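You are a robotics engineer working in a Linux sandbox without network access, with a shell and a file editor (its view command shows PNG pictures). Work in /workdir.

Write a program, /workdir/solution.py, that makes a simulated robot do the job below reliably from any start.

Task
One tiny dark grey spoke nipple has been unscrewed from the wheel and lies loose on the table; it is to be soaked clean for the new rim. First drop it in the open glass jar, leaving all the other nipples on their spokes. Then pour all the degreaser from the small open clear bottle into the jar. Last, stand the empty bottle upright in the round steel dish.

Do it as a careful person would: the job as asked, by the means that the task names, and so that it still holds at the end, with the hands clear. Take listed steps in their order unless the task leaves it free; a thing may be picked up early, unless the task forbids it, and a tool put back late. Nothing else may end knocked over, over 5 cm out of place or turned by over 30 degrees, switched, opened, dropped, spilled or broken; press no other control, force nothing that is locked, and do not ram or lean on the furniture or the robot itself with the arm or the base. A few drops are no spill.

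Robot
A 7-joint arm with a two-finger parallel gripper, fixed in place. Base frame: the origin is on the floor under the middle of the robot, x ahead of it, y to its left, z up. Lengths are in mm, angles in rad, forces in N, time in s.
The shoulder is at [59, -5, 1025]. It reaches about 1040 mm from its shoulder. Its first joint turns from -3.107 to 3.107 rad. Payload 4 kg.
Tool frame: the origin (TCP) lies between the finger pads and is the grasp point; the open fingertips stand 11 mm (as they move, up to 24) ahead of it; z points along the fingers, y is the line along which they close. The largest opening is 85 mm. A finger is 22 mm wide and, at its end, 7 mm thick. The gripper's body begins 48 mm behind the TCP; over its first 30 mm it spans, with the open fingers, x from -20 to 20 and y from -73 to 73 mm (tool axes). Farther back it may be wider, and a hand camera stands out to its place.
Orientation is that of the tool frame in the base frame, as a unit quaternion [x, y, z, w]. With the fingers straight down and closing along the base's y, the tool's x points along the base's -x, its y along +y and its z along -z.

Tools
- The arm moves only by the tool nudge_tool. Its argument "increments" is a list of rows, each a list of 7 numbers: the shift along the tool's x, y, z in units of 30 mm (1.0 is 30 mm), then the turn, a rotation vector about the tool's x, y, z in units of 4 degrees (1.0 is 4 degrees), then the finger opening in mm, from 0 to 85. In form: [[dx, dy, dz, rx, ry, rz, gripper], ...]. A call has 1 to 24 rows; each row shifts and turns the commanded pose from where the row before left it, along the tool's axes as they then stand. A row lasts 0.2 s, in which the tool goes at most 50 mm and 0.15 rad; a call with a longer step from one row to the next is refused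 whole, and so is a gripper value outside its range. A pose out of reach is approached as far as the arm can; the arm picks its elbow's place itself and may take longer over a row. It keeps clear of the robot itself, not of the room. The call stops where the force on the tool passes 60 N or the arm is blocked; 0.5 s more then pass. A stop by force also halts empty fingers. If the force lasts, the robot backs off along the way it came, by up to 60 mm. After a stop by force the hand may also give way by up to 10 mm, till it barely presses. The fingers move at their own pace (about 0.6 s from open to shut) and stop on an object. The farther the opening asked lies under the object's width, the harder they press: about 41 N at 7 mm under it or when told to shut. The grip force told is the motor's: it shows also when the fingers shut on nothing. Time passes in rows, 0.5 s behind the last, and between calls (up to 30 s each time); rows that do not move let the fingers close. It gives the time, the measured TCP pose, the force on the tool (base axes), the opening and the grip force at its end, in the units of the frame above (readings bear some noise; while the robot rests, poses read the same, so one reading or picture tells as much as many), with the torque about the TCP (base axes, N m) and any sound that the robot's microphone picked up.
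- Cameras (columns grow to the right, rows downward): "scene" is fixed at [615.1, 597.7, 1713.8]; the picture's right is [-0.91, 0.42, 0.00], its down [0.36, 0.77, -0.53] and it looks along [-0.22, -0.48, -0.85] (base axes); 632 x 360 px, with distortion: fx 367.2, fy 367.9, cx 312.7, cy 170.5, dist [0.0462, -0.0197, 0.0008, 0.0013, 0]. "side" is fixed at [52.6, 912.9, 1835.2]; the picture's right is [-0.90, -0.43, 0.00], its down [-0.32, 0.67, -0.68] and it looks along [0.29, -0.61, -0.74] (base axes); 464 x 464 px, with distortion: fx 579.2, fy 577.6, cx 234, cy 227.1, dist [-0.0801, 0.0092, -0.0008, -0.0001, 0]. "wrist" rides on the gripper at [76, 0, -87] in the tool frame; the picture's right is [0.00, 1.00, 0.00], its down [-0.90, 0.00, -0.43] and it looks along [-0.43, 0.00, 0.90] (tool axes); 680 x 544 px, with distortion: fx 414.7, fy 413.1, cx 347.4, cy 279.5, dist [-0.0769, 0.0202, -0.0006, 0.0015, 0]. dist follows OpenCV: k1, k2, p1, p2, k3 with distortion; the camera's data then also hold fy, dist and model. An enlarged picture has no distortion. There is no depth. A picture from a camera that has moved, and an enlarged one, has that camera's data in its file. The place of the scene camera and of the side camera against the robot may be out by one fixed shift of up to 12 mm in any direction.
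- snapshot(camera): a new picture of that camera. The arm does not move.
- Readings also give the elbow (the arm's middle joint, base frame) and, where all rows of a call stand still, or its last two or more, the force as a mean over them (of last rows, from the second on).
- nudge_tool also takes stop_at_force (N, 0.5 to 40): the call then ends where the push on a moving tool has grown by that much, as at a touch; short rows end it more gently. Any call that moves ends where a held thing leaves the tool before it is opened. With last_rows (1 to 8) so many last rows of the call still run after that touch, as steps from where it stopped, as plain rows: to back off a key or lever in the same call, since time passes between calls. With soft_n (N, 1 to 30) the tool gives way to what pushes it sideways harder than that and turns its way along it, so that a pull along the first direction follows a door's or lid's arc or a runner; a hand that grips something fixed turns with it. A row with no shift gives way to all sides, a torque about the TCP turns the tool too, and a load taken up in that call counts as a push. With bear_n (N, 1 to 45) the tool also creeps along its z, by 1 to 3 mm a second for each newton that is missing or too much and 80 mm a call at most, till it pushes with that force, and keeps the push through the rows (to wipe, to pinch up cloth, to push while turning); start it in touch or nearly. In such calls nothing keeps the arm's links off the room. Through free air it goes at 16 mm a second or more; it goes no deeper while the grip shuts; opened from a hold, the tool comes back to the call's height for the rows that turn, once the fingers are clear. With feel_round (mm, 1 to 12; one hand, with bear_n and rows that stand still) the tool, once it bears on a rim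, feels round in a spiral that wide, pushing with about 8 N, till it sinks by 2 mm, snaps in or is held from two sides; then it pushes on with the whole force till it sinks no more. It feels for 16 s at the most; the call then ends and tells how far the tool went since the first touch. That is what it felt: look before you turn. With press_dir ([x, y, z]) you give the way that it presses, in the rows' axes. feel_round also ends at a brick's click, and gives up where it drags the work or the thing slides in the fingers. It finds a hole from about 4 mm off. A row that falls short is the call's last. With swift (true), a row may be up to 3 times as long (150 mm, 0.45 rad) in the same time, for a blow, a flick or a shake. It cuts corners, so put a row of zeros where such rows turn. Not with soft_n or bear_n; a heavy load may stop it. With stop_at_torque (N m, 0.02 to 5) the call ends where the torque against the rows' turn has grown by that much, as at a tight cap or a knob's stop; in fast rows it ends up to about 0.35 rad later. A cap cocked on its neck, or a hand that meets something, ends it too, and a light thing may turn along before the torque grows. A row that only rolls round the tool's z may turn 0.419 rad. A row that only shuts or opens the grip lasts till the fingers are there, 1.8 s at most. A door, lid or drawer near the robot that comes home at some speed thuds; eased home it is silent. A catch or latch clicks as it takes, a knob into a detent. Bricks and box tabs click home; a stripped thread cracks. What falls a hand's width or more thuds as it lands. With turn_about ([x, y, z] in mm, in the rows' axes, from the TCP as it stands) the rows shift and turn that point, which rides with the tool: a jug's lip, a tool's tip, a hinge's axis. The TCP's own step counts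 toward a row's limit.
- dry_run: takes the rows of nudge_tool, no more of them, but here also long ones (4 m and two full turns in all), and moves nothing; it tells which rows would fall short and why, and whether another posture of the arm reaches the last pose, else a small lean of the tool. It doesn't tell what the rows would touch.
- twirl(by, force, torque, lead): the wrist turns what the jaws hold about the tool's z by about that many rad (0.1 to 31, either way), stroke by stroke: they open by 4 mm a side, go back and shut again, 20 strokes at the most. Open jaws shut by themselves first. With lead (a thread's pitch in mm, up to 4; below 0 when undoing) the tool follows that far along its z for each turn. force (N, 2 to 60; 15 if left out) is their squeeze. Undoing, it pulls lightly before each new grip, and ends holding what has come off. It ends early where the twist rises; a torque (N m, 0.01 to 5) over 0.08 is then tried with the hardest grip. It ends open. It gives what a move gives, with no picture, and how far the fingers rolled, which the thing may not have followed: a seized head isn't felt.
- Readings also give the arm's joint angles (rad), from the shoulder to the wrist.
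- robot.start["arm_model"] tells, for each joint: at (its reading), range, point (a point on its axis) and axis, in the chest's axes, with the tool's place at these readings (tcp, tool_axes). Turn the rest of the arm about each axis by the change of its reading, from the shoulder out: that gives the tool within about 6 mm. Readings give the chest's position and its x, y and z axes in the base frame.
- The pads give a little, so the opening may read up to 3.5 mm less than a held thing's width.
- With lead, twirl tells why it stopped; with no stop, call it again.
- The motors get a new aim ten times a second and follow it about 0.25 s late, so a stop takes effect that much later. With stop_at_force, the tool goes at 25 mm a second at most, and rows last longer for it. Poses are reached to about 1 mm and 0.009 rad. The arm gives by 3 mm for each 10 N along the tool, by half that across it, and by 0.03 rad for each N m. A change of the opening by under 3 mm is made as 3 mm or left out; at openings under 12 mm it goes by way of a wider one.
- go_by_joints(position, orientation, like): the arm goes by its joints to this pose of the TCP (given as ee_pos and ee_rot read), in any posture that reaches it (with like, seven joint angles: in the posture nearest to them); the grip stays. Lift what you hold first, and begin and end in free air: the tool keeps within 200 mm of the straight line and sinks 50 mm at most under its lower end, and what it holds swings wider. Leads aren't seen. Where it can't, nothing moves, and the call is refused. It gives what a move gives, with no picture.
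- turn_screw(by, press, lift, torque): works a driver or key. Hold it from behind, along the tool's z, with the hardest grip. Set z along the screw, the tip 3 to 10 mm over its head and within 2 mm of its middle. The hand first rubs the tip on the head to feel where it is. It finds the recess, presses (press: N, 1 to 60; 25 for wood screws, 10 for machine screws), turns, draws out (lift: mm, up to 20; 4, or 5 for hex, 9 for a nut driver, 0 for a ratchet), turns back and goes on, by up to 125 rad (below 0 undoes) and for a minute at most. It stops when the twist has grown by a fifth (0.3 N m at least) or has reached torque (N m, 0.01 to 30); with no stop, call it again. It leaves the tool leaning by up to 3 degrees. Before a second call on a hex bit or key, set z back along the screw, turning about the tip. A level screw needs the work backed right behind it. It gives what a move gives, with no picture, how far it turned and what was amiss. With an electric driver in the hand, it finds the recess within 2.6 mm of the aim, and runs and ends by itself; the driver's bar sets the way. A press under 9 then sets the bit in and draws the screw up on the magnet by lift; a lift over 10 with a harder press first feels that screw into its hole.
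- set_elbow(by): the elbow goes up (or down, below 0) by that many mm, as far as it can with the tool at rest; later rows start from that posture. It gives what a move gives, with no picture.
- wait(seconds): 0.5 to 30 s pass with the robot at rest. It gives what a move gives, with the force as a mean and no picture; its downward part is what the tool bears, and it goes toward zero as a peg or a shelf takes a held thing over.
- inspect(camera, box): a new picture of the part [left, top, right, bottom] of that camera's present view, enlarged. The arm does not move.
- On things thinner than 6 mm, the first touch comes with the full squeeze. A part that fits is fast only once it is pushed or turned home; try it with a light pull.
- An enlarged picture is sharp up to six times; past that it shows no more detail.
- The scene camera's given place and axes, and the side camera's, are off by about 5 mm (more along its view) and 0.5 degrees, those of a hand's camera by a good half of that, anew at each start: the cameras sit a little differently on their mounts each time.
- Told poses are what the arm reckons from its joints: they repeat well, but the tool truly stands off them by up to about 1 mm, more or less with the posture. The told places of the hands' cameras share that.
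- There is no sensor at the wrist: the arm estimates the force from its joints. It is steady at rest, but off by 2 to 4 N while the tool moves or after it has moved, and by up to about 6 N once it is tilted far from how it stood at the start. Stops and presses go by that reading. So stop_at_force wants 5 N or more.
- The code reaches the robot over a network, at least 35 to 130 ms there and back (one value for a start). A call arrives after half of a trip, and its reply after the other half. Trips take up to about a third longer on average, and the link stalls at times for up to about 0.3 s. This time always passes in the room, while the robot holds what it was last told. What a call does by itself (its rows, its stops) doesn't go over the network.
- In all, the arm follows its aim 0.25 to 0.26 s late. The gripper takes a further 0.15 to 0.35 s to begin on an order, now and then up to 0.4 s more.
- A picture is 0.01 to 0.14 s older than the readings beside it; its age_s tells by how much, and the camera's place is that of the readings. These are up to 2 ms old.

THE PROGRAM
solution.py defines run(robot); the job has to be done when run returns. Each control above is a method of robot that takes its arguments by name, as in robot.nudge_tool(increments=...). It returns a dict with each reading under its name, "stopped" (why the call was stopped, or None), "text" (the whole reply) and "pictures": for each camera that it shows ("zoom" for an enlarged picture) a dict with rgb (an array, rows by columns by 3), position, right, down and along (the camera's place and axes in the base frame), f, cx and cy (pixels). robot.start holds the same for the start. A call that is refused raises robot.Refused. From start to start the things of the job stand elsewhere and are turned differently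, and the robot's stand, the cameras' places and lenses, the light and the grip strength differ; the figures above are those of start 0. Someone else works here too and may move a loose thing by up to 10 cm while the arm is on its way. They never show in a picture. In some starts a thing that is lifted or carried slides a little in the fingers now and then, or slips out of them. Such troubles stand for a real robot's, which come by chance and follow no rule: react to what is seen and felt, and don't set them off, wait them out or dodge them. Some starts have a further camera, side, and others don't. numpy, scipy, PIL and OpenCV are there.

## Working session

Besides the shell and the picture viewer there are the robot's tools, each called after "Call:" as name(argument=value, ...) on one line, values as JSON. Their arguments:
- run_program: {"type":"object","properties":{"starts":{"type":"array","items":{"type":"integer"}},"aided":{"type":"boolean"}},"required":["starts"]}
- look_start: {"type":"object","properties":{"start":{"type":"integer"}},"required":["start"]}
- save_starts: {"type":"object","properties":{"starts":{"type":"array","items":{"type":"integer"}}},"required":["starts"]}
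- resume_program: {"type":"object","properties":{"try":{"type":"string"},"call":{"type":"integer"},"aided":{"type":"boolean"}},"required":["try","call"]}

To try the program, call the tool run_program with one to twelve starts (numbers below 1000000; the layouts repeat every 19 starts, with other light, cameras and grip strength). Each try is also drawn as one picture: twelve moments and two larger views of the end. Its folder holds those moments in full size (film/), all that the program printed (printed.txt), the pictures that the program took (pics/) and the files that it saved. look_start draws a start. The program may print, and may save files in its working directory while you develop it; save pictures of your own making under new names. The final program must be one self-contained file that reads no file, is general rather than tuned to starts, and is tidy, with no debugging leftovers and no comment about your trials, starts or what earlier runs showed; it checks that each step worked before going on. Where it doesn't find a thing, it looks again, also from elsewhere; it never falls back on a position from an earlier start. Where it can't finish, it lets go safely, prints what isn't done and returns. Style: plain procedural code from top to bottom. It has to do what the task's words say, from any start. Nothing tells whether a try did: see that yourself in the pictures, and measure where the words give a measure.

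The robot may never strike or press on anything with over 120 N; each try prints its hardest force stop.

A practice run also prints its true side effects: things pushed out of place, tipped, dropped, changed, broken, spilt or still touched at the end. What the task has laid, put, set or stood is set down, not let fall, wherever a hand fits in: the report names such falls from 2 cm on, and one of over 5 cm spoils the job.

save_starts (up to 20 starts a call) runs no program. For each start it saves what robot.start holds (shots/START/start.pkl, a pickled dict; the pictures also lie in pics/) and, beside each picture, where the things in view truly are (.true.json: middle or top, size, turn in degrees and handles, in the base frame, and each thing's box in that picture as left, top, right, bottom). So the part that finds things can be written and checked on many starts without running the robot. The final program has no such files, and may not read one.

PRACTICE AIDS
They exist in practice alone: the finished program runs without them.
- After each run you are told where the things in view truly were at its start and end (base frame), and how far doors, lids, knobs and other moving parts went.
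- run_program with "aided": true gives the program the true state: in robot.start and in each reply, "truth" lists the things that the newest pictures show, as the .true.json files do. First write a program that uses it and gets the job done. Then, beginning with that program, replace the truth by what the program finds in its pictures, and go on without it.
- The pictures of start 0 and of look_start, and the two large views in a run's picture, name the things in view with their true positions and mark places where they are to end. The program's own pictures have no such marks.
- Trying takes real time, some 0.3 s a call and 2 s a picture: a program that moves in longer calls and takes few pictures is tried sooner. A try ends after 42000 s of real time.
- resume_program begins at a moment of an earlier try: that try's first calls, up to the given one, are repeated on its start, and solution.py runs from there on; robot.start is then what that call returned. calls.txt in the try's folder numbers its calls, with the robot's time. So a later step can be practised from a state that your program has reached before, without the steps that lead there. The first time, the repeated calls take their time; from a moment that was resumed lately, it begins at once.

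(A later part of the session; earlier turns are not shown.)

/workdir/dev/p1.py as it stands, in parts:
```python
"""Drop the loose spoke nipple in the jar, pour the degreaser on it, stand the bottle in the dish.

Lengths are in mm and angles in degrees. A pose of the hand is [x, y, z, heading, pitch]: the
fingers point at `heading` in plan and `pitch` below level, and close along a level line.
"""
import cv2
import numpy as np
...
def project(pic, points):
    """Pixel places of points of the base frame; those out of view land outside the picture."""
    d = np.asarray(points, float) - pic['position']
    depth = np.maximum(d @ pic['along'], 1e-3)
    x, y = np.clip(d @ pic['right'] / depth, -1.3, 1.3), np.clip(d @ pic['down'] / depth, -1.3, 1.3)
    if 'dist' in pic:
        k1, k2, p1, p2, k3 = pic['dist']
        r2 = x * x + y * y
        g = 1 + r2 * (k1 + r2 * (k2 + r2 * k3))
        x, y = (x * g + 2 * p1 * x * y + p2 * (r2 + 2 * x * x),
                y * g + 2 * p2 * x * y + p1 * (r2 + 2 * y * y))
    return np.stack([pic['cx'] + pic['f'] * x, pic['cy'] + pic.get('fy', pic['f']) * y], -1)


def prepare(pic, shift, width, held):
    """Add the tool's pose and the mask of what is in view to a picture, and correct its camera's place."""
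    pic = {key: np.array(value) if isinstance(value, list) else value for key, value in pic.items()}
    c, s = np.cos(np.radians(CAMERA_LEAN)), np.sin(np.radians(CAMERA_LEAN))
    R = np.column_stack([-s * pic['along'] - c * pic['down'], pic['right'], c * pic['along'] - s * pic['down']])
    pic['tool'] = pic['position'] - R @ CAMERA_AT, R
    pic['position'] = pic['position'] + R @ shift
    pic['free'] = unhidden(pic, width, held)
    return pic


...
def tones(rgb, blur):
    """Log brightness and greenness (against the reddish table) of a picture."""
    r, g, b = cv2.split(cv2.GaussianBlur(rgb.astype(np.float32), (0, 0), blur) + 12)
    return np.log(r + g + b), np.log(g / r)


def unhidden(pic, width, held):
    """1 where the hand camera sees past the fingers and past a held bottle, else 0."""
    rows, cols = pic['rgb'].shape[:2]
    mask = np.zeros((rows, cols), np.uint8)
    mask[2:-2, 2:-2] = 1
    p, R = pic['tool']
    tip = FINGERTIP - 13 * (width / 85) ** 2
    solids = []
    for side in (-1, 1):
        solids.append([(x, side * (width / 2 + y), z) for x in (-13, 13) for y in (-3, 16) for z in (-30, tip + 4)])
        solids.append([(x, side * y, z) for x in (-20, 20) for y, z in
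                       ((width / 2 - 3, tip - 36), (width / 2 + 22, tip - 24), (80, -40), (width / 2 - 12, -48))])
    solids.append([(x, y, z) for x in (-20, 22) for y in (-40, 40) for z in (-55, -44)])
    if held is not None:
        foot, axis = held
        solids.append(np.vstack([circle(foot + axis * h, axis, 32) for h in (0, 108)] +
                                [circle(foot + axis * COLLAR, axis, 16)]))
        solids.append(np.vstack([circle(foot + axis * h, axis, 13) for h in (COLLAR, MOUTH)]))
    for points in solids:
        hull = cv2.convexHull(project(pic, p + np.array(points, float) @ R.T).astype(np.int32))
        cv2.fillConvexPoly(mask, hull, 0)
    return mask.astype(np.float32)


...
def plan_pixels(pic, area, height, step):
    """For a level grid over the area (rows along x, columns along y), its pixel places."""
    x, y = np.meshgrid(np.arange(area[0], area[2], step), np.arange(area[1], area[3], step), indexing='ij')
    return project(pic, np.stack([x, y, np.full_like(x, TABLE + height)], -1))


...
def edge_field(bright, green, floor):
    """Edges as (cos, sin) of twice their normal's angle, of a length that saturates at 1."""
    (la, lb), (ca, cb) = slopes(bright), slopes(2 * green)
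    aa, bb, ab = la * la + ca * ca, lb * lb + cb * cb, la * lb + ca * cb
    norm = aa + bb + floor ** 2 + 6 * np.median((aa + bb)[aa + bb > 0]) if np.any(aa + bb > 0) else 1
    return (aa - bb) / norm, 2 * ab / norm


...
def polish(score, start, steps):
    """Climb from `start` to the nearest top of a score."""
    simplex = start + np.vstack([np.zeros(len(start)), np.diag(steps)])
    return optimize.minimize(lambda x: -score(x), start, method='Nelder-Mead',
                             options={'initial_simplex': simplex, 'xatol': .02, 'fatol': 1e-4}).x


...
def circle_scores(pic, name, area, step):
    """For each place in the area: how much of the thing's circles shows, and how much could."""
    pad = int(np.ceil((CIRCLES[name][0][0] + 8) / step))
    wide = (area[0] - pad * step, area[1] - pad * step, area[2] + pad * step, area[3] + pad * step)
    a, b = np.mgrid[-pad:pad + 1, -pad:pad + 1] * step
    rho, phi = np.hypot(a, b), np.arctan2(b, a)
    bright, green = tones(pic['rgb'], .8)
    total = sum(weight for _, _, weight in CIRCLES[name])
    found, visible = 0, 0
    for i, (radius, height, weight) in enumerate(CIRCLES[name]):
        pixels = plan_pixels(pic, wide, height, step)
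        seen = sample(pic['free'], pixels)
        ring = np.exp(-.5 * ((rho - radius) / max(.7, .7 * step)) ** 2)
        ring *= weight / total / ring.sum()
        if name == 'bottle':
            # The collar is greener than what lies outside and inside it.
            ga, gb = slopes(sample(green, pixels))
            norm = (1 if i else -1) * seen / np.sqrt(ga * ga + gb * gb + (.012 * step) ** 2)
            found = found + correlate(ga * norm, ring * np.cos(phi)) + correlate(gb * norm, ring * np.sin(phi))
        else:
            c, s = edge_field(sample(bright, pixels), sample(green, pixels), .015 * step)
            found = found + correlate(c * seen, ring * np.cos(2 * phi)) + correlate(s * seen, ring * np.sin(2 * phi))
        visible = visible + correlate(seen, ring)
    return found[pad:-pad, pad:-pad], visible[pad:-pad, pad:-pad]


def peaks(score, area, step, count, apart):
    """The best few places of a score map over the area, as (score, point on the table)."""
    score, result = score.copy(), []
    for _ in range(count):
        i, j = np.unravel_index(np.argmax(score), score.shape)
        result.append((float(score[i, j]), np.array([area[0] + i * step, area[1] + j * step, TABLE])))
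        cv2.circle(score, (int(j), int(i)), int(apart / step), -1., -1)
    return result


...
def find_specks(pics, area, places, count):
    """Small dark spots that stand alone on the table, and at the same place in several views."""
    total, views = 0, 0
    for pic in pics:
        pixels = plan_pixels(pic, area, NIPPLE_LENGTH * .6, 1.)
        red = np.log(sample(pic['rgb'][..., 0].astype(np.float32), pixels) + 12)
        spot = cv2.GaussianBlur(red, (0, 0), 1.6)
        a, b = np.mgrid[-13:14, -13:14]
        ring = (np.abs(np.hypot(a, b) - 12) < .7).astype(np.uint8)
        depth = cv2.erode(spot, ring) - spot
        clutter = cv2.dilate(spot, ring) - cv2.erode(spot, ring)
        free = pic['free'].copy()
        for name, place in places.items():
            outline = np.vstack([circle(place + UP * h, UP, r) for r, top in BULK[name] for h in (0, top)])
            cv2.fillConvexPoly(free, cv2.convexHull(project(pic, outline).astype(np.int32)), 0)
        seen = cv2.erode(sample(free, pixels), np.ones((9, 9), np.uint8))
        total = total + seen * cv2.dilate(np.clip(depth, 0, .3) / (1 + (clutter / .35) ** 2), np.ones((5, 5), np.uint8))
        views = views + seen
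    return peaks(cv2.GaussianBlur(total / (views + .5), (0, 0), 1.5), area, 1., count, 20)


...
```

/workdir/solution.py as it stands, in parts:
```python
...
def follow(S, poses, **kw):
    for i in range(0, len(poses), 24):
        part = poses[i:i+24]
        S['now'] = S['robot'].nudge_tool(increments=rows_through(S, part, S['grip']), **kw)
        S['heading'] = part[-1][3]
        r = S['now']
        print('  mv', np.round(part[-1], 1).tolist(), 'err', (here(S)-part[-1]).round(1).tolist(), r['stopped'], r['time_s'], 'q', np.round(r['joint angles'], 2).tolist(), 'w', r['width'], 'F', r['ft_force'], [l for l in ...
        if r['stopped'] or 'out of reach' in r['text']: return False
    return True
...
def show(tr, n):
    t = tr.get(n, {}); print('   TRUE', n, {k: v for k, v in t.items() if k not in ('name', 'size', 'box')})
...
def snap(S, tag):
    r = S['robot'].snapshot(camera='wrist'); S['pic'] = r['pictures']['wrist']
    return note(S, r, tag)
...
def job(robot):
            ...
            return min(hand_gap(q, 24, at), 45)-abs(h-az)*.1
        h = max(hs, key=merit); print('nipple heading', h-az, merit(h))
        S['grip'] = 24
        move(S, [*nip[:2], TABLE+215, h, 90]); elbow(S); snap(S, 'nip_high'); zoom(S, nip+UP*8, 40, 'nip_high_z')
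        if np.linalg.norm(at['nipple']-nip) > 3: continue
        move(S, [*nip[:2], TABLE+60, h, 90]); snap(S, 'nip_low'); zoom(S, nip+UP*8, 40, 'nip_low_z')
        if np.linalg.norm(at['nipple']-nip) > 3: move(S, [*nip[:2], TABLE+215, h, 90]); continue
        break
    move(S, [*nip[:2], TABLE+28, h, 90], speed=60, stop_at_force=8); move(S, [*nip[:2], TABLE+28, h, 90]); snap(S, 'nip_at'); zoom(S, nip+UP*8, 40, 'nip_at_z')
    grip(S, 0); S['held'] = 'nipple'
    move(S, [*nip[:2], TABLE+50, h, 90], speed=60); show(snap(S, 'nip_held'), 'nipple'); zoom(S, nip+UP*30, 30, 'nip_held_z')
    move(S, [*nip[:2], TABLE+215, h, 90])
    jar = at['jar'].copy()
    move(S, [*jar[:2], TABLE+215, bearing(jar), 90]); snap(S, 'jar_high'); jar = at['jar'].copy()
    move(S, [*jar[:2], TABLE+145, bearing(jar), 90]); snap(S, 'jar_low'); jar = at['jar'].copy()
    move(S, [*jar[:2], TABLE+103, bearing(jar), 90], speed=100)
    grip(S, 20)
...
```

View /tmp/a.png

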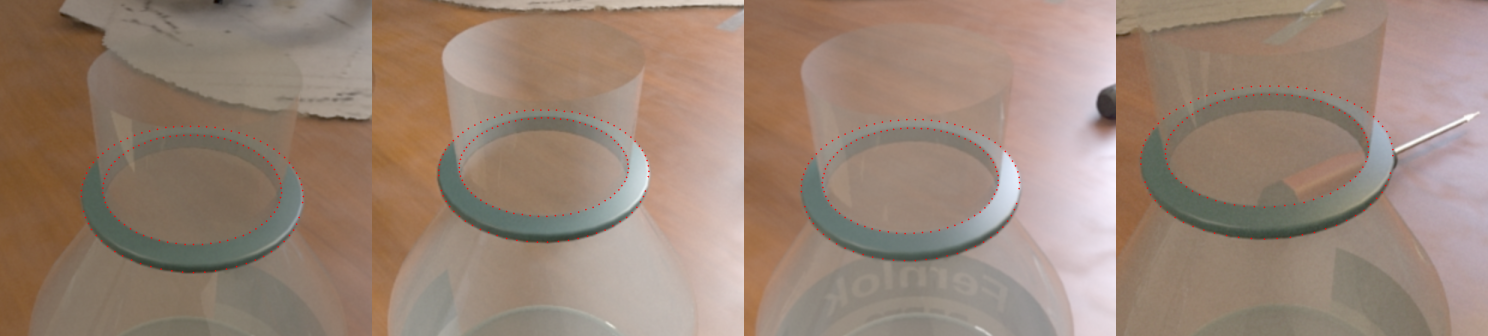

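```bash
cd /workdir/dev && cat > final.py <<'E'
"""Drop the loose spoke nipple in the jar, pour the degreaser on it, stand the bottle in the dish.

Everything is found with the hand camera, and looked at again just before it is touched.
Lengths are in mm and angles in degrees. A pose of the hand is [x, y, z, heading, pitch]: the
fingers point at `heading` in plan and `pitch` below level, and close along a level line.
"""
from types import SimpleNamespace

import cv2
import numpy as np
from scipy import optimize
from scipy.spatial.transform import Rotation

UP = np.array([0., 0., 1.])
TABLE = 750.
WORK_AREA = (280., -520., 860., 780.)        # x0, y0, x1, y1: the part of the table within reach

# The things. Heights are taken from what they stand on.
JAR_RIM, JAR_FLOOR = 103., 4.
DISH_RIM, DISH_FLOOR = 42., 14.
COLLAR, MOUTH = 140.5, 158.                  # the bottle's green collar and its lip
BOTTLE_PROFILE = ([0, 108, 137, 138, 143, 144, 158], [29, 29, 13, 15, 15, 12, 12])      # heights, radii
NIPPLE_LENGTH = 14.
CIRCLES = {'jar': [(41., 102., 1.), (43.4, 102., 1.), (46.5, 83., .7), (37.5, 4., .3)],  # radius, height, weight
           'dish': [(74.6, 41., 1.), (70.3, 41., .5), (63.3, DISH_FLOOR, 1.)],
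           'bottle': [(15.1, COLLAR - .5, 1.), (12.2, COLLAR, .7)]}
BULK = {'jar': [(50., JAR_RIM)], 'dish': [(76., DISH_RIM)], 'bottle': [(29., 125.), (16., MOUTH)]}
SEEN = {'jar': .46, 'dish': .4, 'bottle': .58, 'nipple': .27, 'collar': .62}             # scores that count

# The robot.
SHOULDER = np.array([60., 0., 1025.])
UPPER_ARM, FOREARM, HAND = 421., 314., 309.
CAMERA_AT, CAMERA_LEAN = np.array([76.2, 0., -85.7]), 25.47
FINGERTIP = 24.
OPEN_FINGER = [((-11, 42.6, -23), (-11, 42.6, 6)), ((-7, 42.6, 11), (7, 42.6, 11)),      # edges, tool frame
               ((11, 43.6, 7.5), (11, 48, 7.5)), ((11, 44, -26.5), (11, 48, -26.5)),
               ((11, 44, -24), (11, 44, 5)), ((11, 49, -24), (11, 49, 5))]

# The way of working.
HOVER = 205.                                 # the fingers pass over everything at this height
CARRY = 125.                                 # and the bottle's foot at this one
GRIP_HEIGHT, GRIP_PITCH, GRIP_DEPTH = 70., 22., 5.
HELD_WIDTH = {'nipple': 1.5, 'bottle': 49.}  # a narrower grip has lost the thing
ATTEMPTS = 7


class Setback(Exception):
    """A step went wrong; the hand withdraws and the step begins again."""


# ---------------------------------------------------------------- geometry

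def ahead(heading):
    return np.array([np.cos(np.radians(heading)), np.sin(np.radians(heading)), 0.])


def bearing(point):
    return np.degrees(np.arctan2(point[1] - SHOULDER[1], point[0] - SHOULDER[0]))


def apart(a, b):
    return np.hypot(a[0] - b[0], a[1] - b[1])


def around(point, reach):
    return point[0] - reach, point[1] - reach, point[0] + reach, point[1] + reach


def circle(centre, axis, radius, n=24):
    a = np.cross(axis, [.36, .8, .48])
    a /= np.linalg.norm(a)
    t = np.linspace(0, 2 * np.pi, n, endpoint=False)[:, None]
    return centre + radius * (np.cos(t) * a + np.sin(t) * np.cross(axis, a))


def axes(heading, pitch):
    """The tool's axes, as columns, with the camera on the upper side."""
    c, s = np.cos(np.radians(pitch)), np.sin(np.radians(pitch))
    x, z = ahead(heading) * s + UP * c, ahead(heading) * c - UP * s
    return np.column_stack([x, np.cross(z, x), z])


def pose_with(point, place, heading, pitch):
    """The pose that puts a point of the tool frame at a place."""
    return np.array([*(place - axes(heading, pitch) @ point), heading, pitch])


def bottle_frame(collar):
    """The held bottle's foot and axis in the tool frame.

    `collar` is the collar's centre in that frame, followed by the pitch at which the bottle is upright.
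    """
    axis = axes(0, collar[3]).T @ UP
    return collar[:3] - axis * COLLAR, axis


def fresh_collar():
    return np.array([*axes(0, GRIP_PITCH).T @ [GRIP_DEPTH, 0, COLLAR - GRIP_HEIGHT], GRIP_PITCH])


def hand_points(opening):
    """Points all over the fingers, the gripper's body, the wrist and the camera, in the tool frame."""
    half = opening / 2
    sections = ((22, 11, half + 9), (0, 11, half + 12), (-20, 18, half + 28),
                (-35, 20, 66), (-48, 20, 73), (-62, 20, 73), (-78, 20, 73))
    points = [(x, y, z) for z, deep, wide in sections for x in (-deep, deep)
              for y in np.linspace(-wide, wide, 9) if z < -30 or abs(y) >= half]
    points += [(x, y, z) for x in (55, 75, 97) for y in (-20, 0, 20) for z in (-74, -95, -120)]
    points += [(78, y, z) for y in (-48, -24, 0, 24, 48) for z in (-135, -175)]
    return np.vstack([points] + [circle(UP * z, UP, 40 if z > -140 else 50, 12) for z in range(-80, -360, -20)])


def clearance(pose, hand, places, target):
    """The least gap between the hand's points and the things other than the target."""
    points, gap = pose[:3] + hand @ axes(pose[3], pose[4]).T, np.inf
    for name in BULK.keys() & places.keys() - {target}:
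        for radius, height in BULK[name]:
            side, over = apart(points.T, places[name]) - radius, points[:, 2] - places[name][2] - height
            gap = min(gap, np.where((side > 0) & (over > 0), np.hypot(side, over), np.maximum(side, over)).min())
    return gap


def strain(pose):
    """0 for a pose that the arm takes with ease, about 1 at the end of its reach or of a joint."""
    along = axes(pose[3], pose[4])[:, 2]
    wrist = pose[:3] - HAND * along - SHOULDER
    span = np.linalg.norm(wrist)
    out = wrist / span
    up = (UP - out * out[2]) / np.linalg.norm(UP - out * out[2])
    part = np.clip((span ** 2 + UPPER_ARM ** 2 - FOREARM ** 2) / (2 * span), -UPPER_ARM, UPPER_ARM)
    elbow = out * part + up * np.sqrt(UPPER_ARM ** 2 - part ** 2)
    bend = np.degrees(np.arccos(np.clip((wrist - elbow) @ along / np.linalg.norm(wrist - elbow), -1, 1)))
    lean = np.degrees(np.arcsin(np.clip(elbow[:2] @ out[:2] / np.linalg.norm(out[:2]) / UPPER_ARM, -1, 1)))
    return max((span - 620) / 105, (400 - span) / 120, (bend - 90) / 24, (35 - bend) / 30, (25 - lean) / 25, 0)


def view_pose(point, distance, heading):
    """An easy pose from which the camera looks nearly straight down at a point, past the fingers."""
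    options = []
    for pitch in range(52, 100, 4):
        for aim in (2, 8, 14):
            dip = pitch + CAMERA_LEAN - aim
            pose = pose_with(CAMERA_AT, point - axes(heading, dip)[:, 2] * distance, heading, pitch)
            options.append((strain(pose) + abs(dip - 90) / 50 + abs(aim - 8) / 100, pose))
    return min(options, key=lambda option: option[0])[1]


def side_view_pose(point, height, heading, side, collar):
    """A pose from which the camera sees a point to one side of the held bottle."""
    pitch = collar[3] + 28
    line = axes(heading, pitch + CAMERA_LEAN) @ [.1, .48 * side, 1]
    return pose_with(CAMERA_AT, point + line * height / line[2], heading, pitch)


def top_pose(place, heading, height):
    return np.array([place[0], place[1], TABLE + height, heading, 90.])


def side_pose(place, heading, back=0., up=0.):
    """The hand round a bottle that stands at a place, or drawn back and up from there."""
    return np.array([*(place - ahead(heading) * (GRIP_DEPTH + back) + UP * (GRIP_HEIGHT + up)), heading, GRIP_PITCH])


def pour_pose(jar, heading, tilt, collar, high=False):
    """The tilted bottle with its lip over the jar, as low as the rim allows, or `high`: all above the rim."""
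    R = axes(heading, collar[3] + tilt)
    foot, axis = bottle_frame(collar)
    under = np.cross(axis, [0, 1, 0])
    heights = np.arange(0, MOUTH + 1, 2.)
    underside = foot + np.outer(heights, axis) + np.outer(np.interp(heights, *BOTTLE_PROFILE), under)
    lip = underside[-1]
    aim = jar - ahead(heading) * np.interp(tilt, [90, 130], [12, 4])
    points = aim + (np.vstack([underside, hand_points(58)]) - lip) @ R.T
    over_jar = points if high else points[apart(points.T, jar) < 64]
    rise = JAR_RIM + (20 if high else 10) + jar[2] - over_jar[:, 2].min()
    return pose_with(lip, aim + UP * rise, heading, collar[3] + tilt)


# ---------------------------------------------------------------- pictures

def prepare(pic, shift, width, collar):
    """Add the tool's pose and the mask of what is in view to a picture, and correct its camera's place."""
    pic = dict(pic)
    c, s = np.cos(np.radians(CAMERA_LEAN)), np.sin(np.radians(CAMERA_LEAN))
    R = np.column_stack([-s * pic['along'] - c * pic['down'], pic['right'], c * pic['along'] - s * pic['down']])
    pic['tool'] = pic['position'] - R @ CAMERA_AT, R
    pic['position'] = pic['position'] + R @ shift
    pic['free'] = unhidden(pic, width, collar)
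    return pic


def project(pic, points):
    """Pixel places of points of the base frame; those out of view land outside the picture."""
    d = points - pic['position']
    depth = np.maximum(d @ pic['along'], 1e-3)
    x, y = np.clip(d @ pic['right'] / depth, -1.3, 1.3), np.clip(d @ pic['down'] / depth, -1.3, 1.3)
    if 'dist' in pic:
        k1, k2, p1, p2, k3 = pic['dist']
        r2 = x * x + y * y
        g = 1 + r2 * (k1 + r2 * (k2 + r2 * k3))
        x, y = (x * g + 2 * p1 * x * y + p2 * (r2 + 2 * x * x),
                y * g + 2 * p2 * x * y + p1 * (r2 + 2 * y * y))
    return np.stack([pic['cx'] + pic['f'] * x, pic['cy'] + pic.get('fy', pic['f']) * y], -1)


def project_tool(pic, points):
    """Pixel places of points of the tool frame."""
    p, R = pic['tool']
    return project(pic, p + np.asarray(points, float) @ R.T)


def plan_pixels(pic, area, height, step):
    """For a level grid over the area (rows along x, columns along y), its pixel places."""
    x, y = np.meshgrid(np.arange(area[0], area[2], step), np.arange(area[1], area[3], step), indexing='ij')
    return project(pic, np.stack([x, y, np.full_like(x, TABLE + height)], -1))


def unhidden(pic, width, collar):
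    """1 where the hand camera sees past the fingers and past a held bottle, else 0."""
    mask = np.zeros(pic['rgb'].shape[:2], np.uint8)
    mask[2:-2, 2:-2] = 1
    half, tip = width / 2, FINGERTIP - 13 * (width / 85) ** 2
    solids = [[(x, y, z) for x in (-20, 22) for y in (-40, 40) for z in (-55, -44)]]
    for side in (-1, 1):
        solids.append([(x, side * (half + y), z) for x in (-13, 13) for y in (-3, 16) for z in (-30, tip + 4)])
        solids.append([(x, side * y, z) for x in (-20, 20) for y, z in
                       ((half - 3, tip - 36), (half + 22, tip - 24), (80, -40), (half - 12, -48))])
    if collar is not None:
        foot, axis = bottle_frame(collar)
        for rings in (((0, 31), (108, 31), (COLLAR, 16)), ((COLLAR, 13), (MOUTH, 13))):
            solids.append(np.vstack([circle(foot + axis * height, axis, radius) for height, radius in rings]))
    for points in solids:
        cv2.fillConvexPoly(mask, cv2.convexHull(project_tool(pic, points).astype(np.int32)), 0)
    return mask.astype(np.float32)


def sample(image, pixels):
    u, v = pixels[..., 0].astype(np.float32), pixels[..., 1].astype(np.float32)
    return cv2.remap(image, u, v, cv2.INTER_LINEAR, borderMode=cv2.BORDER_REPLICATE)


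def tones(rgb, blur):
    """Log brightness and greenness (against the reddish table) of a picture."""
    r, g, b = cv2.split(cv2.GaussianBlur(rgb.astype(np.float32), (0, 0), blur) + 12)
    return np.log(r + g + b), np.log(g / r)


def slopes(image):
    return cv2.Sobel(image, cv2.CV_32F, 0, 1, scale=1 / 8), cv2.Sobel(image, cv2.CV_32F, 1, 0, scale=1 / 8)


def edge_field(bright, green, faint):
    """Edges as (cos, sin) of twice their normal's angle, of a length that saturates at 1."""
    (la, lb), (ca, cb) = slopes(bright), slopes(2 * green)
    aa, bb, ab = la * la + ca * ca, lb * lb + cb * cb, la * lb + ca * cb
    power = aa + bb
    grain = np.median(power[power > 0]) if power.any() else 0
    norm = power + faint ** 2 + 6 * grain
    return (aa - bb) / norm, 2 * ab / norm


def correlate(image, kernel):
    return cv2.filter2D(image.astype(np.float32), -1, kernel.astype(np.float32), borderType=cv2.BORDER_CONSTANT)


def peaks(score, area, step, count, spacing):
    """The best few places of a score map over the area, as (score, point on the table)."""
    score, result = score.copy(), []
    for _ in range(count):
        i, j = np.unravel_index(np.argmax(score), score.shape)
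        result.append((float(score[i, j]), np.array([area[0] + i * step, area[1] + j * step, TABLE])))
        cv2.circle(score, (int(j), int(i)), int(spacing / step), -1., -1)
    return result


def polish(score, start, steps):
    """Climb from `start` to the nearest top of a score."""
    simplex = start + np.vstack([np.zeros(len(start)), np.diag(steps)])
    return optimize.minimize(lambda x: -score(x), start, method='Nelder-Mead',
                             options={'initial_simplex': simplex, 'xatol': .02, 'fatol': 1e-4}).x


def camera_shift(pic):
    """From the edges of the open fingers: a score, and how far the camera sits off its told place."""
    edges = np.array([np.linspace(a, b, 8) * [1, side, 1] for a, b in OPEN_FINGER for side in (-1, 1)])
    field = np.dstack(edge_field(*tones(pic['rgb'], .8), .04))
    soft, sharp = cv2.GaussianBlur(field, (0, 0), 2.5), cv2.GaussianBlur(field, (0, 0), 1)

    def score(shifts, field):
        pixels = project_tool(pic, edges - np.reshape(shifts, (-1, 1, 1, 3)))
        line = pixels[:, :, -1] - pixels[:, :, 0]
        angle = 2 * np.arctan2(line[..., 1], -line[..., 0])
        seen = sample(field, pixels.reshape(len(pixels), -1, 2)).reshape(pixels.shape).mean(2)
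        return np.mean(seen[..., 0] * np.cos(angle) + seen[..., 1] * np.sin(angle), axis=1)

    shifts, results = np.mgrid[-12:12.1, -10:10.1, -18:18.1:1.5].reshape(3, -1).T, []
    for shift in shifts[np.argsort(-score(shifts, soft))[:5]]:
        shift = polish(lambda s: score(s, soft)[0], shift, [.7] * 3)
        shift = polish(lambda s: score(s, sharp)[0], shift, [.3] * 3)
        results.append((score(shift, sharp)[0], shift))
    return max(results, key=lambda result: result[0])


def circle_scores(pic, name, area, step, floor):
    """For each place in the area: how much of the thing's circles shows, and how much could."""
    pad = int(np.ceil((CIRCLES[name][0][0] + 8) / step))
    wide = (area[0] - pad * step, area[1] - pad * step, area[2] + pad * step, area[3] + pad * step)
    a, b = np.mgrid[-pad:pad + 1, -pad:pad + 1] * step
    rho, phi = np.hypot(a, b), np.arctan2(b, a)
    bright, green = tones(pic['rgb'], .8)
    total = sum(weight for _, _, weight in CIRCLES[name])
    found, visible = 0, 0
    for i, (radius, height, weight) in enumerate(CIRCLES[name]):
        pixels = plan_pixels(pic, wide, floor + height, step)
        seen = sample(pic['free'], pixels)
        ring = np.exp(-.5 * ((rho - radius) / max(.7, .7 * step)) ** 2)
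        ring *= weight / total / ring.sum()
        if name == 'bottle':
            # The collar is greener than what lies outside and inside it.
            ga, gb = slopes(sample(green, pixels))
            norm = (1 if i else -1) * seen / np.sqrt(ga * ga + gb * gb + (.012 * step) ** 2)
            found = found + correlate(ga * norm, ring * np.cos(phi)) + correlate(gb * norm, ring * np.sin(phi))
        else:
            c, s = edge_field(sample(bright, pixels), sample(green, pixels), .015 * step)
            found = found + correlate(c * seen, ring * np.cos(2 * phi)) + correlate(s * seen, ring * np.sin(2 * phi))
        visible = visible + correlate(seen, ring)
    return found[pad:-pad, pad:-pad], visible[pad:-pad, pad:-pad]


def find_round(pics, name, area, step, least, floor=0.):
    """Score and place of the jar, dish or bottle; `least` is how much must be in view for a full score."""
    maps = [circle_scores(pic, name, area, step, floor) for pic in pics]
    score = sum(found for found, _ in maps) / np.maximum(sum(visible for _, visible in maps), least)
    value, place = peaks(score, area, step, 1, 0)[0]
    return value, place + UP * floor


def find_specks(pics, area, places):
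    """Small dark spots that stand alone on the table, and at the same place in several views."""
    total, views = 0, 0
    a, b = np.mgrid[-13:14, -13:14]
    ring = (np.abs(np.hypot(a, b) - 12) < .7).astype(np.uint8)
    for pic in pics:
        pixels = plan_pixels(pic, area, NIPPLE_LENGTH * .5, 1.)
        spot = cv2.GaussianBlur(np.log(sample(pic['rgb'][..., 0].astype(np.float32), pixels) + 12), (0, 0), 1.6)
        depth = cv2.erode(spot, ring) - spot
        clutter = cv2.dilate(spot, ring) - cv2.erode(spot, ring)
        free = pic['free'].copy()
        for name in BULK.keys() & places.keys():
            outline = np.vstack([circle(places[name] + UP * h, UP, r) for r, top in BULK[name] for h in (0, top)])
            cv2.fillConvexPoly(free, cv2.convexHull(project(pic, outline).astype(np.int32)), 0)
        seen = cv2.erode(sample(free, pixels), np.ones((9, 9), np.uint8))
        alone = np.clip(depth, 0, .3) / (1 + (clutter / .35) ** 2)
        total, views = total + seen * cv2.dilate(alone, np.ones((5, 5), np.uint8)), views + seen
    best = peaks(cv2.GaussianBlur(total / (views + .5), (0, 0), 1.5), area, 1., 4, 20)
    return [place for score, place in best if score > .05]


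def nipple_shape(pic, middle, direction, scale):
    """A small picture of the silhouette of a nipple whose head points in `direction`."""
    shape = np.zeros((4 * 131, 4 * 131), np.uint8)
    for part in (((-7, 2.), (3.5, 2.)), ((2.8, 2.), (4.3, 3.), (7, 3.))):
        points = np.vstack([circle(middle + direction * along, direction, radius) for along, radius in part])
        pixels = (project(pic, points) - project(pic, middle)) * scale + 65.5
        cv2.fillConvexPoly(shape, cv2.convexHull(np.int32(pixels * 4)), 255)
    return cv2.resize(shape, (131, 131), interpolation=cv2.INTER_AREA).astype(np.float32) / 255


def find_nipple(pic, near, reach, floor=0.):
    """Fit the outline of a standing or lying nipple, with nothing attached, in an enlarged picture.

    Gives the score, the place on the table, and the heading in which it lies (None if it stands).
    """
    scale = min(1., 5. * ((near - pic['position']) @ pic['along']) / pic['f'])
    small = cv2.resize(pic['rgb'], None, fx=scale, fy=scale, interpolation=cv2.INTER_AREA)
    seen = cv2.resize(pic['free'], small.shape[1::-1], interpolation=cv2.INTER_NEAREST)
    c, s = (part * seen for part in edge_field(*tones(small, .8), .025))
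    area, best = around(near, reach), (-1., near, None)
    for heading in [None, *range(0, 360, 15)]:
        direction, height = (UP, floor + NIPPLE_LENGTH / 2) if heading is None else (ahead(heading), floor + 2.5)
        shape = nipple_shape(pic, near + UP * height, direction, scale)
        ga, gb = slopes(cv2.GaussianBlur(shape, (0, 0), .8))
        size = np.hypot(ga, gb) + 1e-9
        away = cv2.distanceTransform((shape < .5).astype(np.uint8), cv2.DIST_L2, 3)
        margin = (away > 4) & (away < 14)
        score = (correlate(c, (ga * ga - gb * gb) / size) + correlate(s, 2 * ga * gb / size)) / size.sum()
        score -= correlate(np.hypot(c, s), margin / margin.sum())
        pixels = (plan_pixels(pic, area, height, .2) + .5) * scale - .5
        value, place = peaks(sample(score * seen, pixels), area, .2, 1, 0)[0]
        if value > best[0]:
            best = (value, place, heading)
    return best


def fit_collar(pic, guess, spread):
    """Fit the collar of a bottle between the fingers, within `spread` of a guess: the score and the fit."""
    ga, gb = slopes(tones(pic['rgb'], 1.5)[1])
    sharp = np.dstack([gb, ga]) / np.sqrt(ga * ga + gb * gb + .004 ** 2)[..., None]
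    soft = cv2.GaussianBlur(sharp, (0, 0), 3)
    t = np.linspace(0, 2 * np.pi, 72, endpoint=False)

    def score(fits, field):
        fits = np.atleast_2d(fits)
        axis = bottle_frame(fits[0])[1]
        rim = np.outer(np.cos(t), np.cross([0, 1, 0], axis)) + np.outer(np.sin(t), [0, 1, 0])
        flank = np.outer(rim @ (CAMERA_AT - guess[:3]) > 15, axis * 1.6)
        pixels = project_tool(pic, fits[:, None, None, :3] + np.array([rim * 15.1 - flank, rim * 12.2]))
        along = np.roll(pixels, -1, 2) - np.roll(pixels, 1, 2)
        normal = along[..., ::-1] * [1, -1] / (np.linalg.norm(along, axis=-1, keepdims=True) + 1e-9)
        normal *= np.sign(np.sum(normal * (pixels - pixels.mean(2, keepdims=True))))
        rise = np.sum(sample(field, pixels.reshape(len(fits), -1, 2)).reshape(pixels.shape) * normal, -1).mean(2)
        return (.5 * rise[:, 1] - rise[:, 0]) / 1.5

    fits = guess + np.mgrid[-spread:spread + .1, -6:6.1:1.5, -10:10.1, 0:1].reshape(4, -1).T
    results = []
    for fit in fits[np.argsort(-score(fits, soft))[:4]]:
        fit = polish(lambda f: score(f, soft)[0], fit, [1, 1, 1, 6])
        fit = polish(lambda f: score(f, sharp)[0], fit, [.3, .3, .3, 2])
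        results.append((score(fit, sharp)[0], fit))
    return max(results, key=lambda result: result[0])


def bottle_tint(pic, collar):
    """How green the held bottle's body looks: the degreaser tints it."""
    foot, axis = bottle_frame(collar)
    body = np.array([circle(foot + axis * height, axis, radius) for height in (40, 55, 70, 85) for radius in (6, 14)])
    return sample(tones(pic['rgb'], 2)[1], project_tool(pic, body)).mean()


# ---------------------------------------------------------------- moving

def tool(arm):
    return np.array(arm.now['ee_pos'], float), Rotation.from_quat(arm.now['ee_rot']).as_matrix()


def here(arm):
    p, R = tool(arm)
    heading = np.degrees(np.arctan2(R[0, 1], -R[1, 1]))
    heading += 360 * round((arm.heading - heading) / 360)
    return np.array([*p, heading, np.degrees(np.arctan2(-R[2, 2], R[:, 2] @ ahead(heading)))])


def rows_through(arm, poses):
    (p, R), rows = tool(arm), []
    for pose in poses:
        goal = axes(pose[3], pose[4])
        turn = np.degrees(Rotation.from_matrix(R.T @ goal).as_rotvec())
        rows.append(np.r_[R.T @ (pose[:3] - p) / 30, turn / 4, arm.opening].tolist())
        p, R = pose[:3], goal
    return rows


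def move(arm, *stops, speed=200., touch=None):
    """Take the hand through the stops, easing in and out. With `touch` it ends at that force: True if so."""
    way = np.array([here(arm), *stops])
    legs = np.diff(way, axis=0)
    rows = np.maximum(np.linalg.norm(legs[:, :3], axis=1) / .2, np.linalg.norm(legs[:, 3:], axis=1) / .03) / speed
    at = np.r_[0, np.cumsum(rows + 1e-6)]
    calls = int(np.ceil(at[-1] / 22))
    count = np.arange(1, np.ceil(at[-1] / calls) + 3)
    pace = np.tile(np.minimum(3, np.minimum(count, count[::-1])), calls)
    poses = np.column_stack([np.interp(np.cumsum(pace) / pace.sum() * at[-1], at, column) for column in way.T])
    options = {'stop_at_force': touch} if touch else {}
    for part in np.split(poses, calls):
        arm.now = arm.robot.nudge_tool(increments=rows_through(arm, part), **options)
        arm.heading = part[-1, 3]
        check_grip(arm)
        miss = here(arm) - part[-1]
        if arm.now['stopped'] and touch:
            return True
        if arm.now['stopped'] or np.linalg.norm(miss[:3]) > 10 or np.linalg.norm(miss[3:]) > 5:
            raise Setback(f"the arm did not get there ({arm.now['stopped'] or 'out of reach'})")
    return False


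def grip(arm, opening):
    arm.opening = opening
    arm.now = arm.robot.nudge_tool(increments=[[0, 0, 0, 0, 0, 0, opening]])


def let_go(arm, opening):
    arm.holding, arm.collar = None, None
    grip(arm, opening)


def check_grip(arm):
    """If the fingers have closed further than the held thing allows, it is to be sought below them."""
    name = arm.holding
    if name and arm.now['width'] < HELD_WIDTH[name]:
        arm.places[name] = np.array([*here(arm)[:2], TABLE])
        let_go(arm, 85 if name == 'bottle' else 24)
        raise Setback(f'the {name} is not in the fingers')


def raise_elbow(arm):
    arm.now = arm.robot.set_elbow(by=300)


def withdraw(arm):
    """Bring the hand up over everything, and a held bottle back from its tilt."""
    pose = here(arm)
    if arm.holding == 'bottle':
        tilt = pose[4] - arm.collar[3]
        if tilt > 35:
            jar = arm.places['jar']
            move(arm, *[pour_pose(jar, pose[3], t, arm.collar) for t in np.arange(tilt, 45, -5)],
                 pour_pose(jar, pose[3], 45, arm.collar, high=True), speed=120)
        elif foot_place(arm)[2] < TABLE + CARRY - 10:
            move(arm, pose + [0, 0, TABLE + CARRY - foot_place(arm)[2], 0, 0], speed=100)
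    elif pose[2] < TABLE + HOVER - 10:
        pose[:3] -= axes(pose[3], pose[4])[:, 2] * 75
        move(arm, pose, speed=90)
        move(arm, np.maximum(pose, [-np.inf, -np.inf, TABLE + HOVER, -np.inf, -np.inf]))


def best_heading(arm, target, opening, way, headings, preferred):
    """The heading at which the hand, on its `way(heading)`, stays clear of other things and at ease."""
    hand = hand_points(opening)

    def gap(heading):
        return min(40, *(clearance(pose, hand, arm.places, target) for pose in way(heading)))

    best = max(headings, key=lambda h: min(gap(h), 3 * gap(h) - 24) - 40 * max(map(strain, way(h)))
               - .1 * abs(h - preferred))
    if gap(best) < 2:
        raise Setback(f'there is no room for the hand at the {target}')
    return best


# ---------------------------------------------------------------- looking

def look(arm):
    arm.now = arm.robot.snapshot(camera='wrist')
    return prepare(arm.now['pictures']['wrist'], arm.shift, arm.now['width'], arm.collar)


def enlarge(arm, pic, point, size):
    """An enlarged picture of what lies round a point in the present view, `size` mm high."""
    rows, cols = pic['rgb'].shape[:2]
    half = np.array([1.25, 1]) * np.clip(size / 2 * pic['f'] / np.linalg.norm(point - pic['position']), 46, 200)
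    middle = np.clip(project(pic, point), half, [cols, rows] - half)
    reply = arm.robot.inspect(camera='wrist', box=[int(v) for v in (*(middle - half), *(middle + half))])
    return prepare(reply['pictures']['zoom'], arm.shift, arm.now['width'], arm.collar)


def calibrate(arm):
    """Learn from the open fingers where the camera truly sits."""
    score, shift = camera_shift(look(arm))
    if score > .5:
        arm.shift, arm.calibrated = shift, True


def survey(arm):
    """Look over the whole table, each time from other places, for the things and for nipple-like specks."""
    pitch, turn = ((79, 0), (88, 10), (68, -8))[arm.surveys % 3]
    arm.surveys += 1
    poses = [np.array([*(SHOULDER + ahead(heading + turn) * reach)[:2], TABLE + 335, heading + turn, pitch])
             for heading, reach in ((-32, 560), (-10, 530), (12, 530), (34, 560), (52, 600))]
    if bearing(here(arm)) > 20:
        poses.reverse()
    first = poses[0]
    arm.now = arm.robot.go_by_joints(position=first[:3].tolist(),
                                     orientation=Rotation.from_matrix(axes(first[3], first[4])).as_quat().tolist(),
                                     like=[float(np.radians(first[3])), .2, 0, 1.7, 0, .9, 0])
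    arm.heading = first[3]
    raise_elbow(arm)
    pics = []
    for pose in poses:
        move(arm, pose)
        if not arm.calibrated and arm.opening == 85:
            calibrate(arm)
        pics.append(look(arm))
    for name in CIRCLES:
        score, place = find_round(pics, name, WORK_AREA, 1.25, 1.5)
        if score > .3:
            arm.places[name] = place
    arm.specks = find_specks(pics, WORK_AREA, arm.places)


def in_dish(arm, place):
    return 'dish' in arm.places and apart(place, arm.places['dish']) < 45


def sight(arm, pic, name):
    """Bring the place of the jar, dish or bottle up to date from a picture; False if it doesn't show."""
    last = arm.places[name]
    floors = (DISH_FLOOR, 0.) if name == 'bottle' and in_dish(arm, last) else (0.,)
    score, place = max((find_round([pic], name, around(last, 125), 1., .5, floor) for floor in floors),
                       key=lambda result: result[0])
    if score < SEEN[name] * (.85 if apart(place, last) < 10 else 1):
        return False
    arm.places[name] = place
    return True


def view_poses(arm, name):
    """Poses to look at a thing from, the best first."""
    place = arm.places[name]
    top = place + UP * CIRCLES[name][0][1]
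    if arm.holding != 'bottle':
        distance = max(230, TABLE + 330 - top[2])
        return [view_pose(top, distance + more, bearing(place) + turn) for more, turn in ((0, 0), (70, 45), (70, -45))]
    poses = []
    for height, turn in ((300, 60), (370, 85)):
        heading = min(bearing(place) + turn, 110)
        poses += sorted((side_view_pose(top, height, heading, side, arm.collar) for side in (1, -1)), key=strain)
    return [pose for pose in poses if strain(pose) < 1]


def locate(arm, name):
    """Look at the jar, dish or bottle, from elsewhere if need be, and note what else shows. Gives the picture."""
    if name not in arm.places:
        survey(arm)
    for pose in view_poses(arm, name) if name in arm.places else []:
        move(arm, pose, speed=150 if arm.holding else 200)
        pic = watch_bottle(arm) if arm.holding == 'bottle' else look(arm)
        if sight(arm, pic, name):
            sight_others(arm, pic, name)
            return pic
    if arm.holding != 'bottle':
        arm.places.pop(name, None)
    raise Setback(f'the {name} was not found')


def sight_others(arm, pic, name):
    for other in CIRCLES.keys() & arm.places.keys() - {name, arm.holding}:
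        sight(arm, pic, other)


def expect(arm, pic, name):
    """Make sure that the thing which the hand is nearing is still about where it was."""
    last = arm.places[name]
    if not sight(arm, pic, name) or apart(last, arm.places[name]) > 15:
        raise Setback(f'the {name} is not where it was')


def watch_bottle(arm):
    """Take a picture, and follow in it how the bottle has slid in the fingers."""
    pic = look(arm)
    check_grip(arm)
    score, collar = fit_collar(pic, arm.collar, 24)
    if score > SEEN['collar'] and abs(collar[3] - arm.collar[3]) < 20:
        arm.collar = collar
        pic['free'] = unhidden(pic, arm.now['width'], collar)
    return pic


def foot_place(arm):
    p, R = tool(arm)
    return p + R @ bottle_frame(arm.collar)[0]


def sight_nipple(arm, pic, near):
    """Look closely for the loose nipple near a place, and note where and how it lies; False if it isn't there."""
    score, place, lying = find_nipple(enlarge(arm, pic, near + UP * 7, 44), near, 14)
    if score > SEEN['nipple']:
        arm.places['nipple'], arm.lying = place, lying
    return score > SEEN['nipple']


def locate_nipple(arm):
    """Look round where the nipple last was, then at the specks of a survey; False if none is the nipple."""
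    if 'nipple' in arm.places:
        last = arm.places.pop('nipple')
        pics = []
        for turn in (-30, 30):
            move(arm, view_pose(last, 350, bearing(last) + turn))
            pics.append(look(arm))
            sight_others(arm, pics[-1], 'nipple')
        arm.specks = find_specks(pics, around(last, 150), arm.places)[:2]
    elif not arm.specks:
        survey(arm)
    while arm.specks:
        speck = arm.specks.pop(0)
        pose = view_pose(speck, 320, bearing(speck))
        if strain(pose) < 1:
            move(arm, pose)
            pic = look(arm)
            sight_others(arm, pic, 'nipple')
            if sight_nipple(arm, pic, speck):
                return True
            arm.places.setdefault('nipple', speck) if False else None
    return False


def nipple_in_jar(arm):
    """Look down into the jar, from up to three sides, for the nipple on its floor."""
    locate(arm, 'jar')
    jar = arm.places['jar']
    for pose in view_poses(arm, 'jar'):
        move(arm, pose)
        score, place, _ = find_nipple(enlarge(arm, look(arm), jar + UP * JAR_FLOOR, 110), jar, 44, JAR_FLOOR)
        if score > SEEN['nipple'] and apart(place, jar) < 47:
            return True
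    return False


# ---------------------------------------------------------------- the job

def find_things(arm):
    for name in ('dish', 'jar', 'bottle'):
        if name not in arm.places:
            locate(arm, name)


def take_nipple(arm):
    """Pinch the nipple from above, across its length if it lies."""
    place, lying = arm.places['nipple'], arm.lying
    lowest = FINGERTIP + (4 if lying is None else 1)
    headings = [h for h in bearing(place) + np.arange(-140, 141, 5)
                if lying is None or abs((h - lying + 90) % 180 - 90) < 12]
    heading = best_heading(arm, 'nipple', 24, lambda h: [top_pose(place, h, lowest)], headings, bearing(place))
    arm.opening = 24
    move(arm, top_pose(place, heading, HOVER))
    raise_elbow(arm)
    offset = np.zeros(3)
    for height in (HOVER, 60, lowest, lowest, lowest, lowest):
        goal = top_pose(here(arm)[:3] + offset, heading, height)
        if height == 60:
            move(arm, goal, speed=120)
        elif height == lowest and move(arm, goal, speed=25, touch=8):
            raise Setback('the fingers met something beside the nipple')
        pic = look(arm)
        if not sight_nipple(arm, pic, arm.places['nipple']) or (arm.lying is None) != (lying is None):
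            raise Setback('the nipple is not as it was')
        offset = arm.places['nipple'] - pic['tool'][0]
        along, across, _ = offset @ axes(heading, 90)
        if height == lowest and abs(along) < 3 and abs(across) < .9:
            break
    grip(arm, 0)
    arm.holding, arm.lifted = 'nipple', True
    move(arm, top_pose(here(arm), heading, 50), speed=60)
    move(arm, top_pose(here(arm), heading, HOVER), speed=150)


def put_nipple_in_jar(arm):
    if not arm.holding:
        if arm.lifted and nipple_in_jar(arm):
            return
        if not locate_nipple(arm):
            raise Setback('the loose nipple was not found')
        take_nipple(arm)
    locate(arm, 'jar')
    jar = arm.places['jar']
    heading = best_heading(arm, 'jar', 20, lambda h: [top_pose(jar, h, JAR_RIM)],
                           bearing(jar) + np.arange(-90, 91, 10), bearing(jar))
    move(arm, top_pose(jar, heading, HOVER), top_pose(jar, heading, JAR_RIM + 42), speed=120)
    expect(arm, look(arm), 'jar')
    jar = arm.places['jar']
    move(arm, top_pose(jar, heading, JAR_RIM + 35), top_pose(jar, heading, JAR_RIM), speed=80)
    let_go(arm, 20)
    withdraw(arm)
    if not nipple_in_jar(arm):
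        raise Setback('the nipple does not show in the jar')


def side_heading(arm, place, preferred):
    """The heading from which the hand takes a bottle standing at a place, or sets it there."""
    def way(heading):
        return [side_pose(place, heading, back, up) for back, up in ((0, 0), (35, 14), (70, 28), (70, 150))]

    headings = [h for h in bearing(place) + np.arange(-90, 131, 5) if h <= 110 and abs(h - bearing(place)) >= 20]
    return best_heading(arm, 'bottle', 85, way, headings, preferred)


def take_bottle(arm):
    """Take the bottle round its body, from the side, and lift it."""
    arm.opening = 85
    locate(arm, 'bottle')
    heading = side_heading(arm, arm.places['bottle'], bearing(arm.places['bottle']) + 70)
    raise_elbow(arm)
    for up in (150, 28):
        move(arm, side_pose(arm.places['bottle'], heading, 70, up))
        if up > 100:
            raise_elbow(arm)
        expect(arm, look(arm), 'bottle')
    arm.home = arm.places['bottle']
    move(arm, side_pose(arm.home, heading, 60, 24), side_pose(arm.home, heading), speed=80)
    score, collar = fit_collar(look(arm), fresh_collar(), 8)
    if score < SEEN['collar'] or np.linalg.norm((collar - fresh_collar())[:3]) > 8:
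        raise Setback('the bottle is not between the fingers')
    grip(arm, 45)
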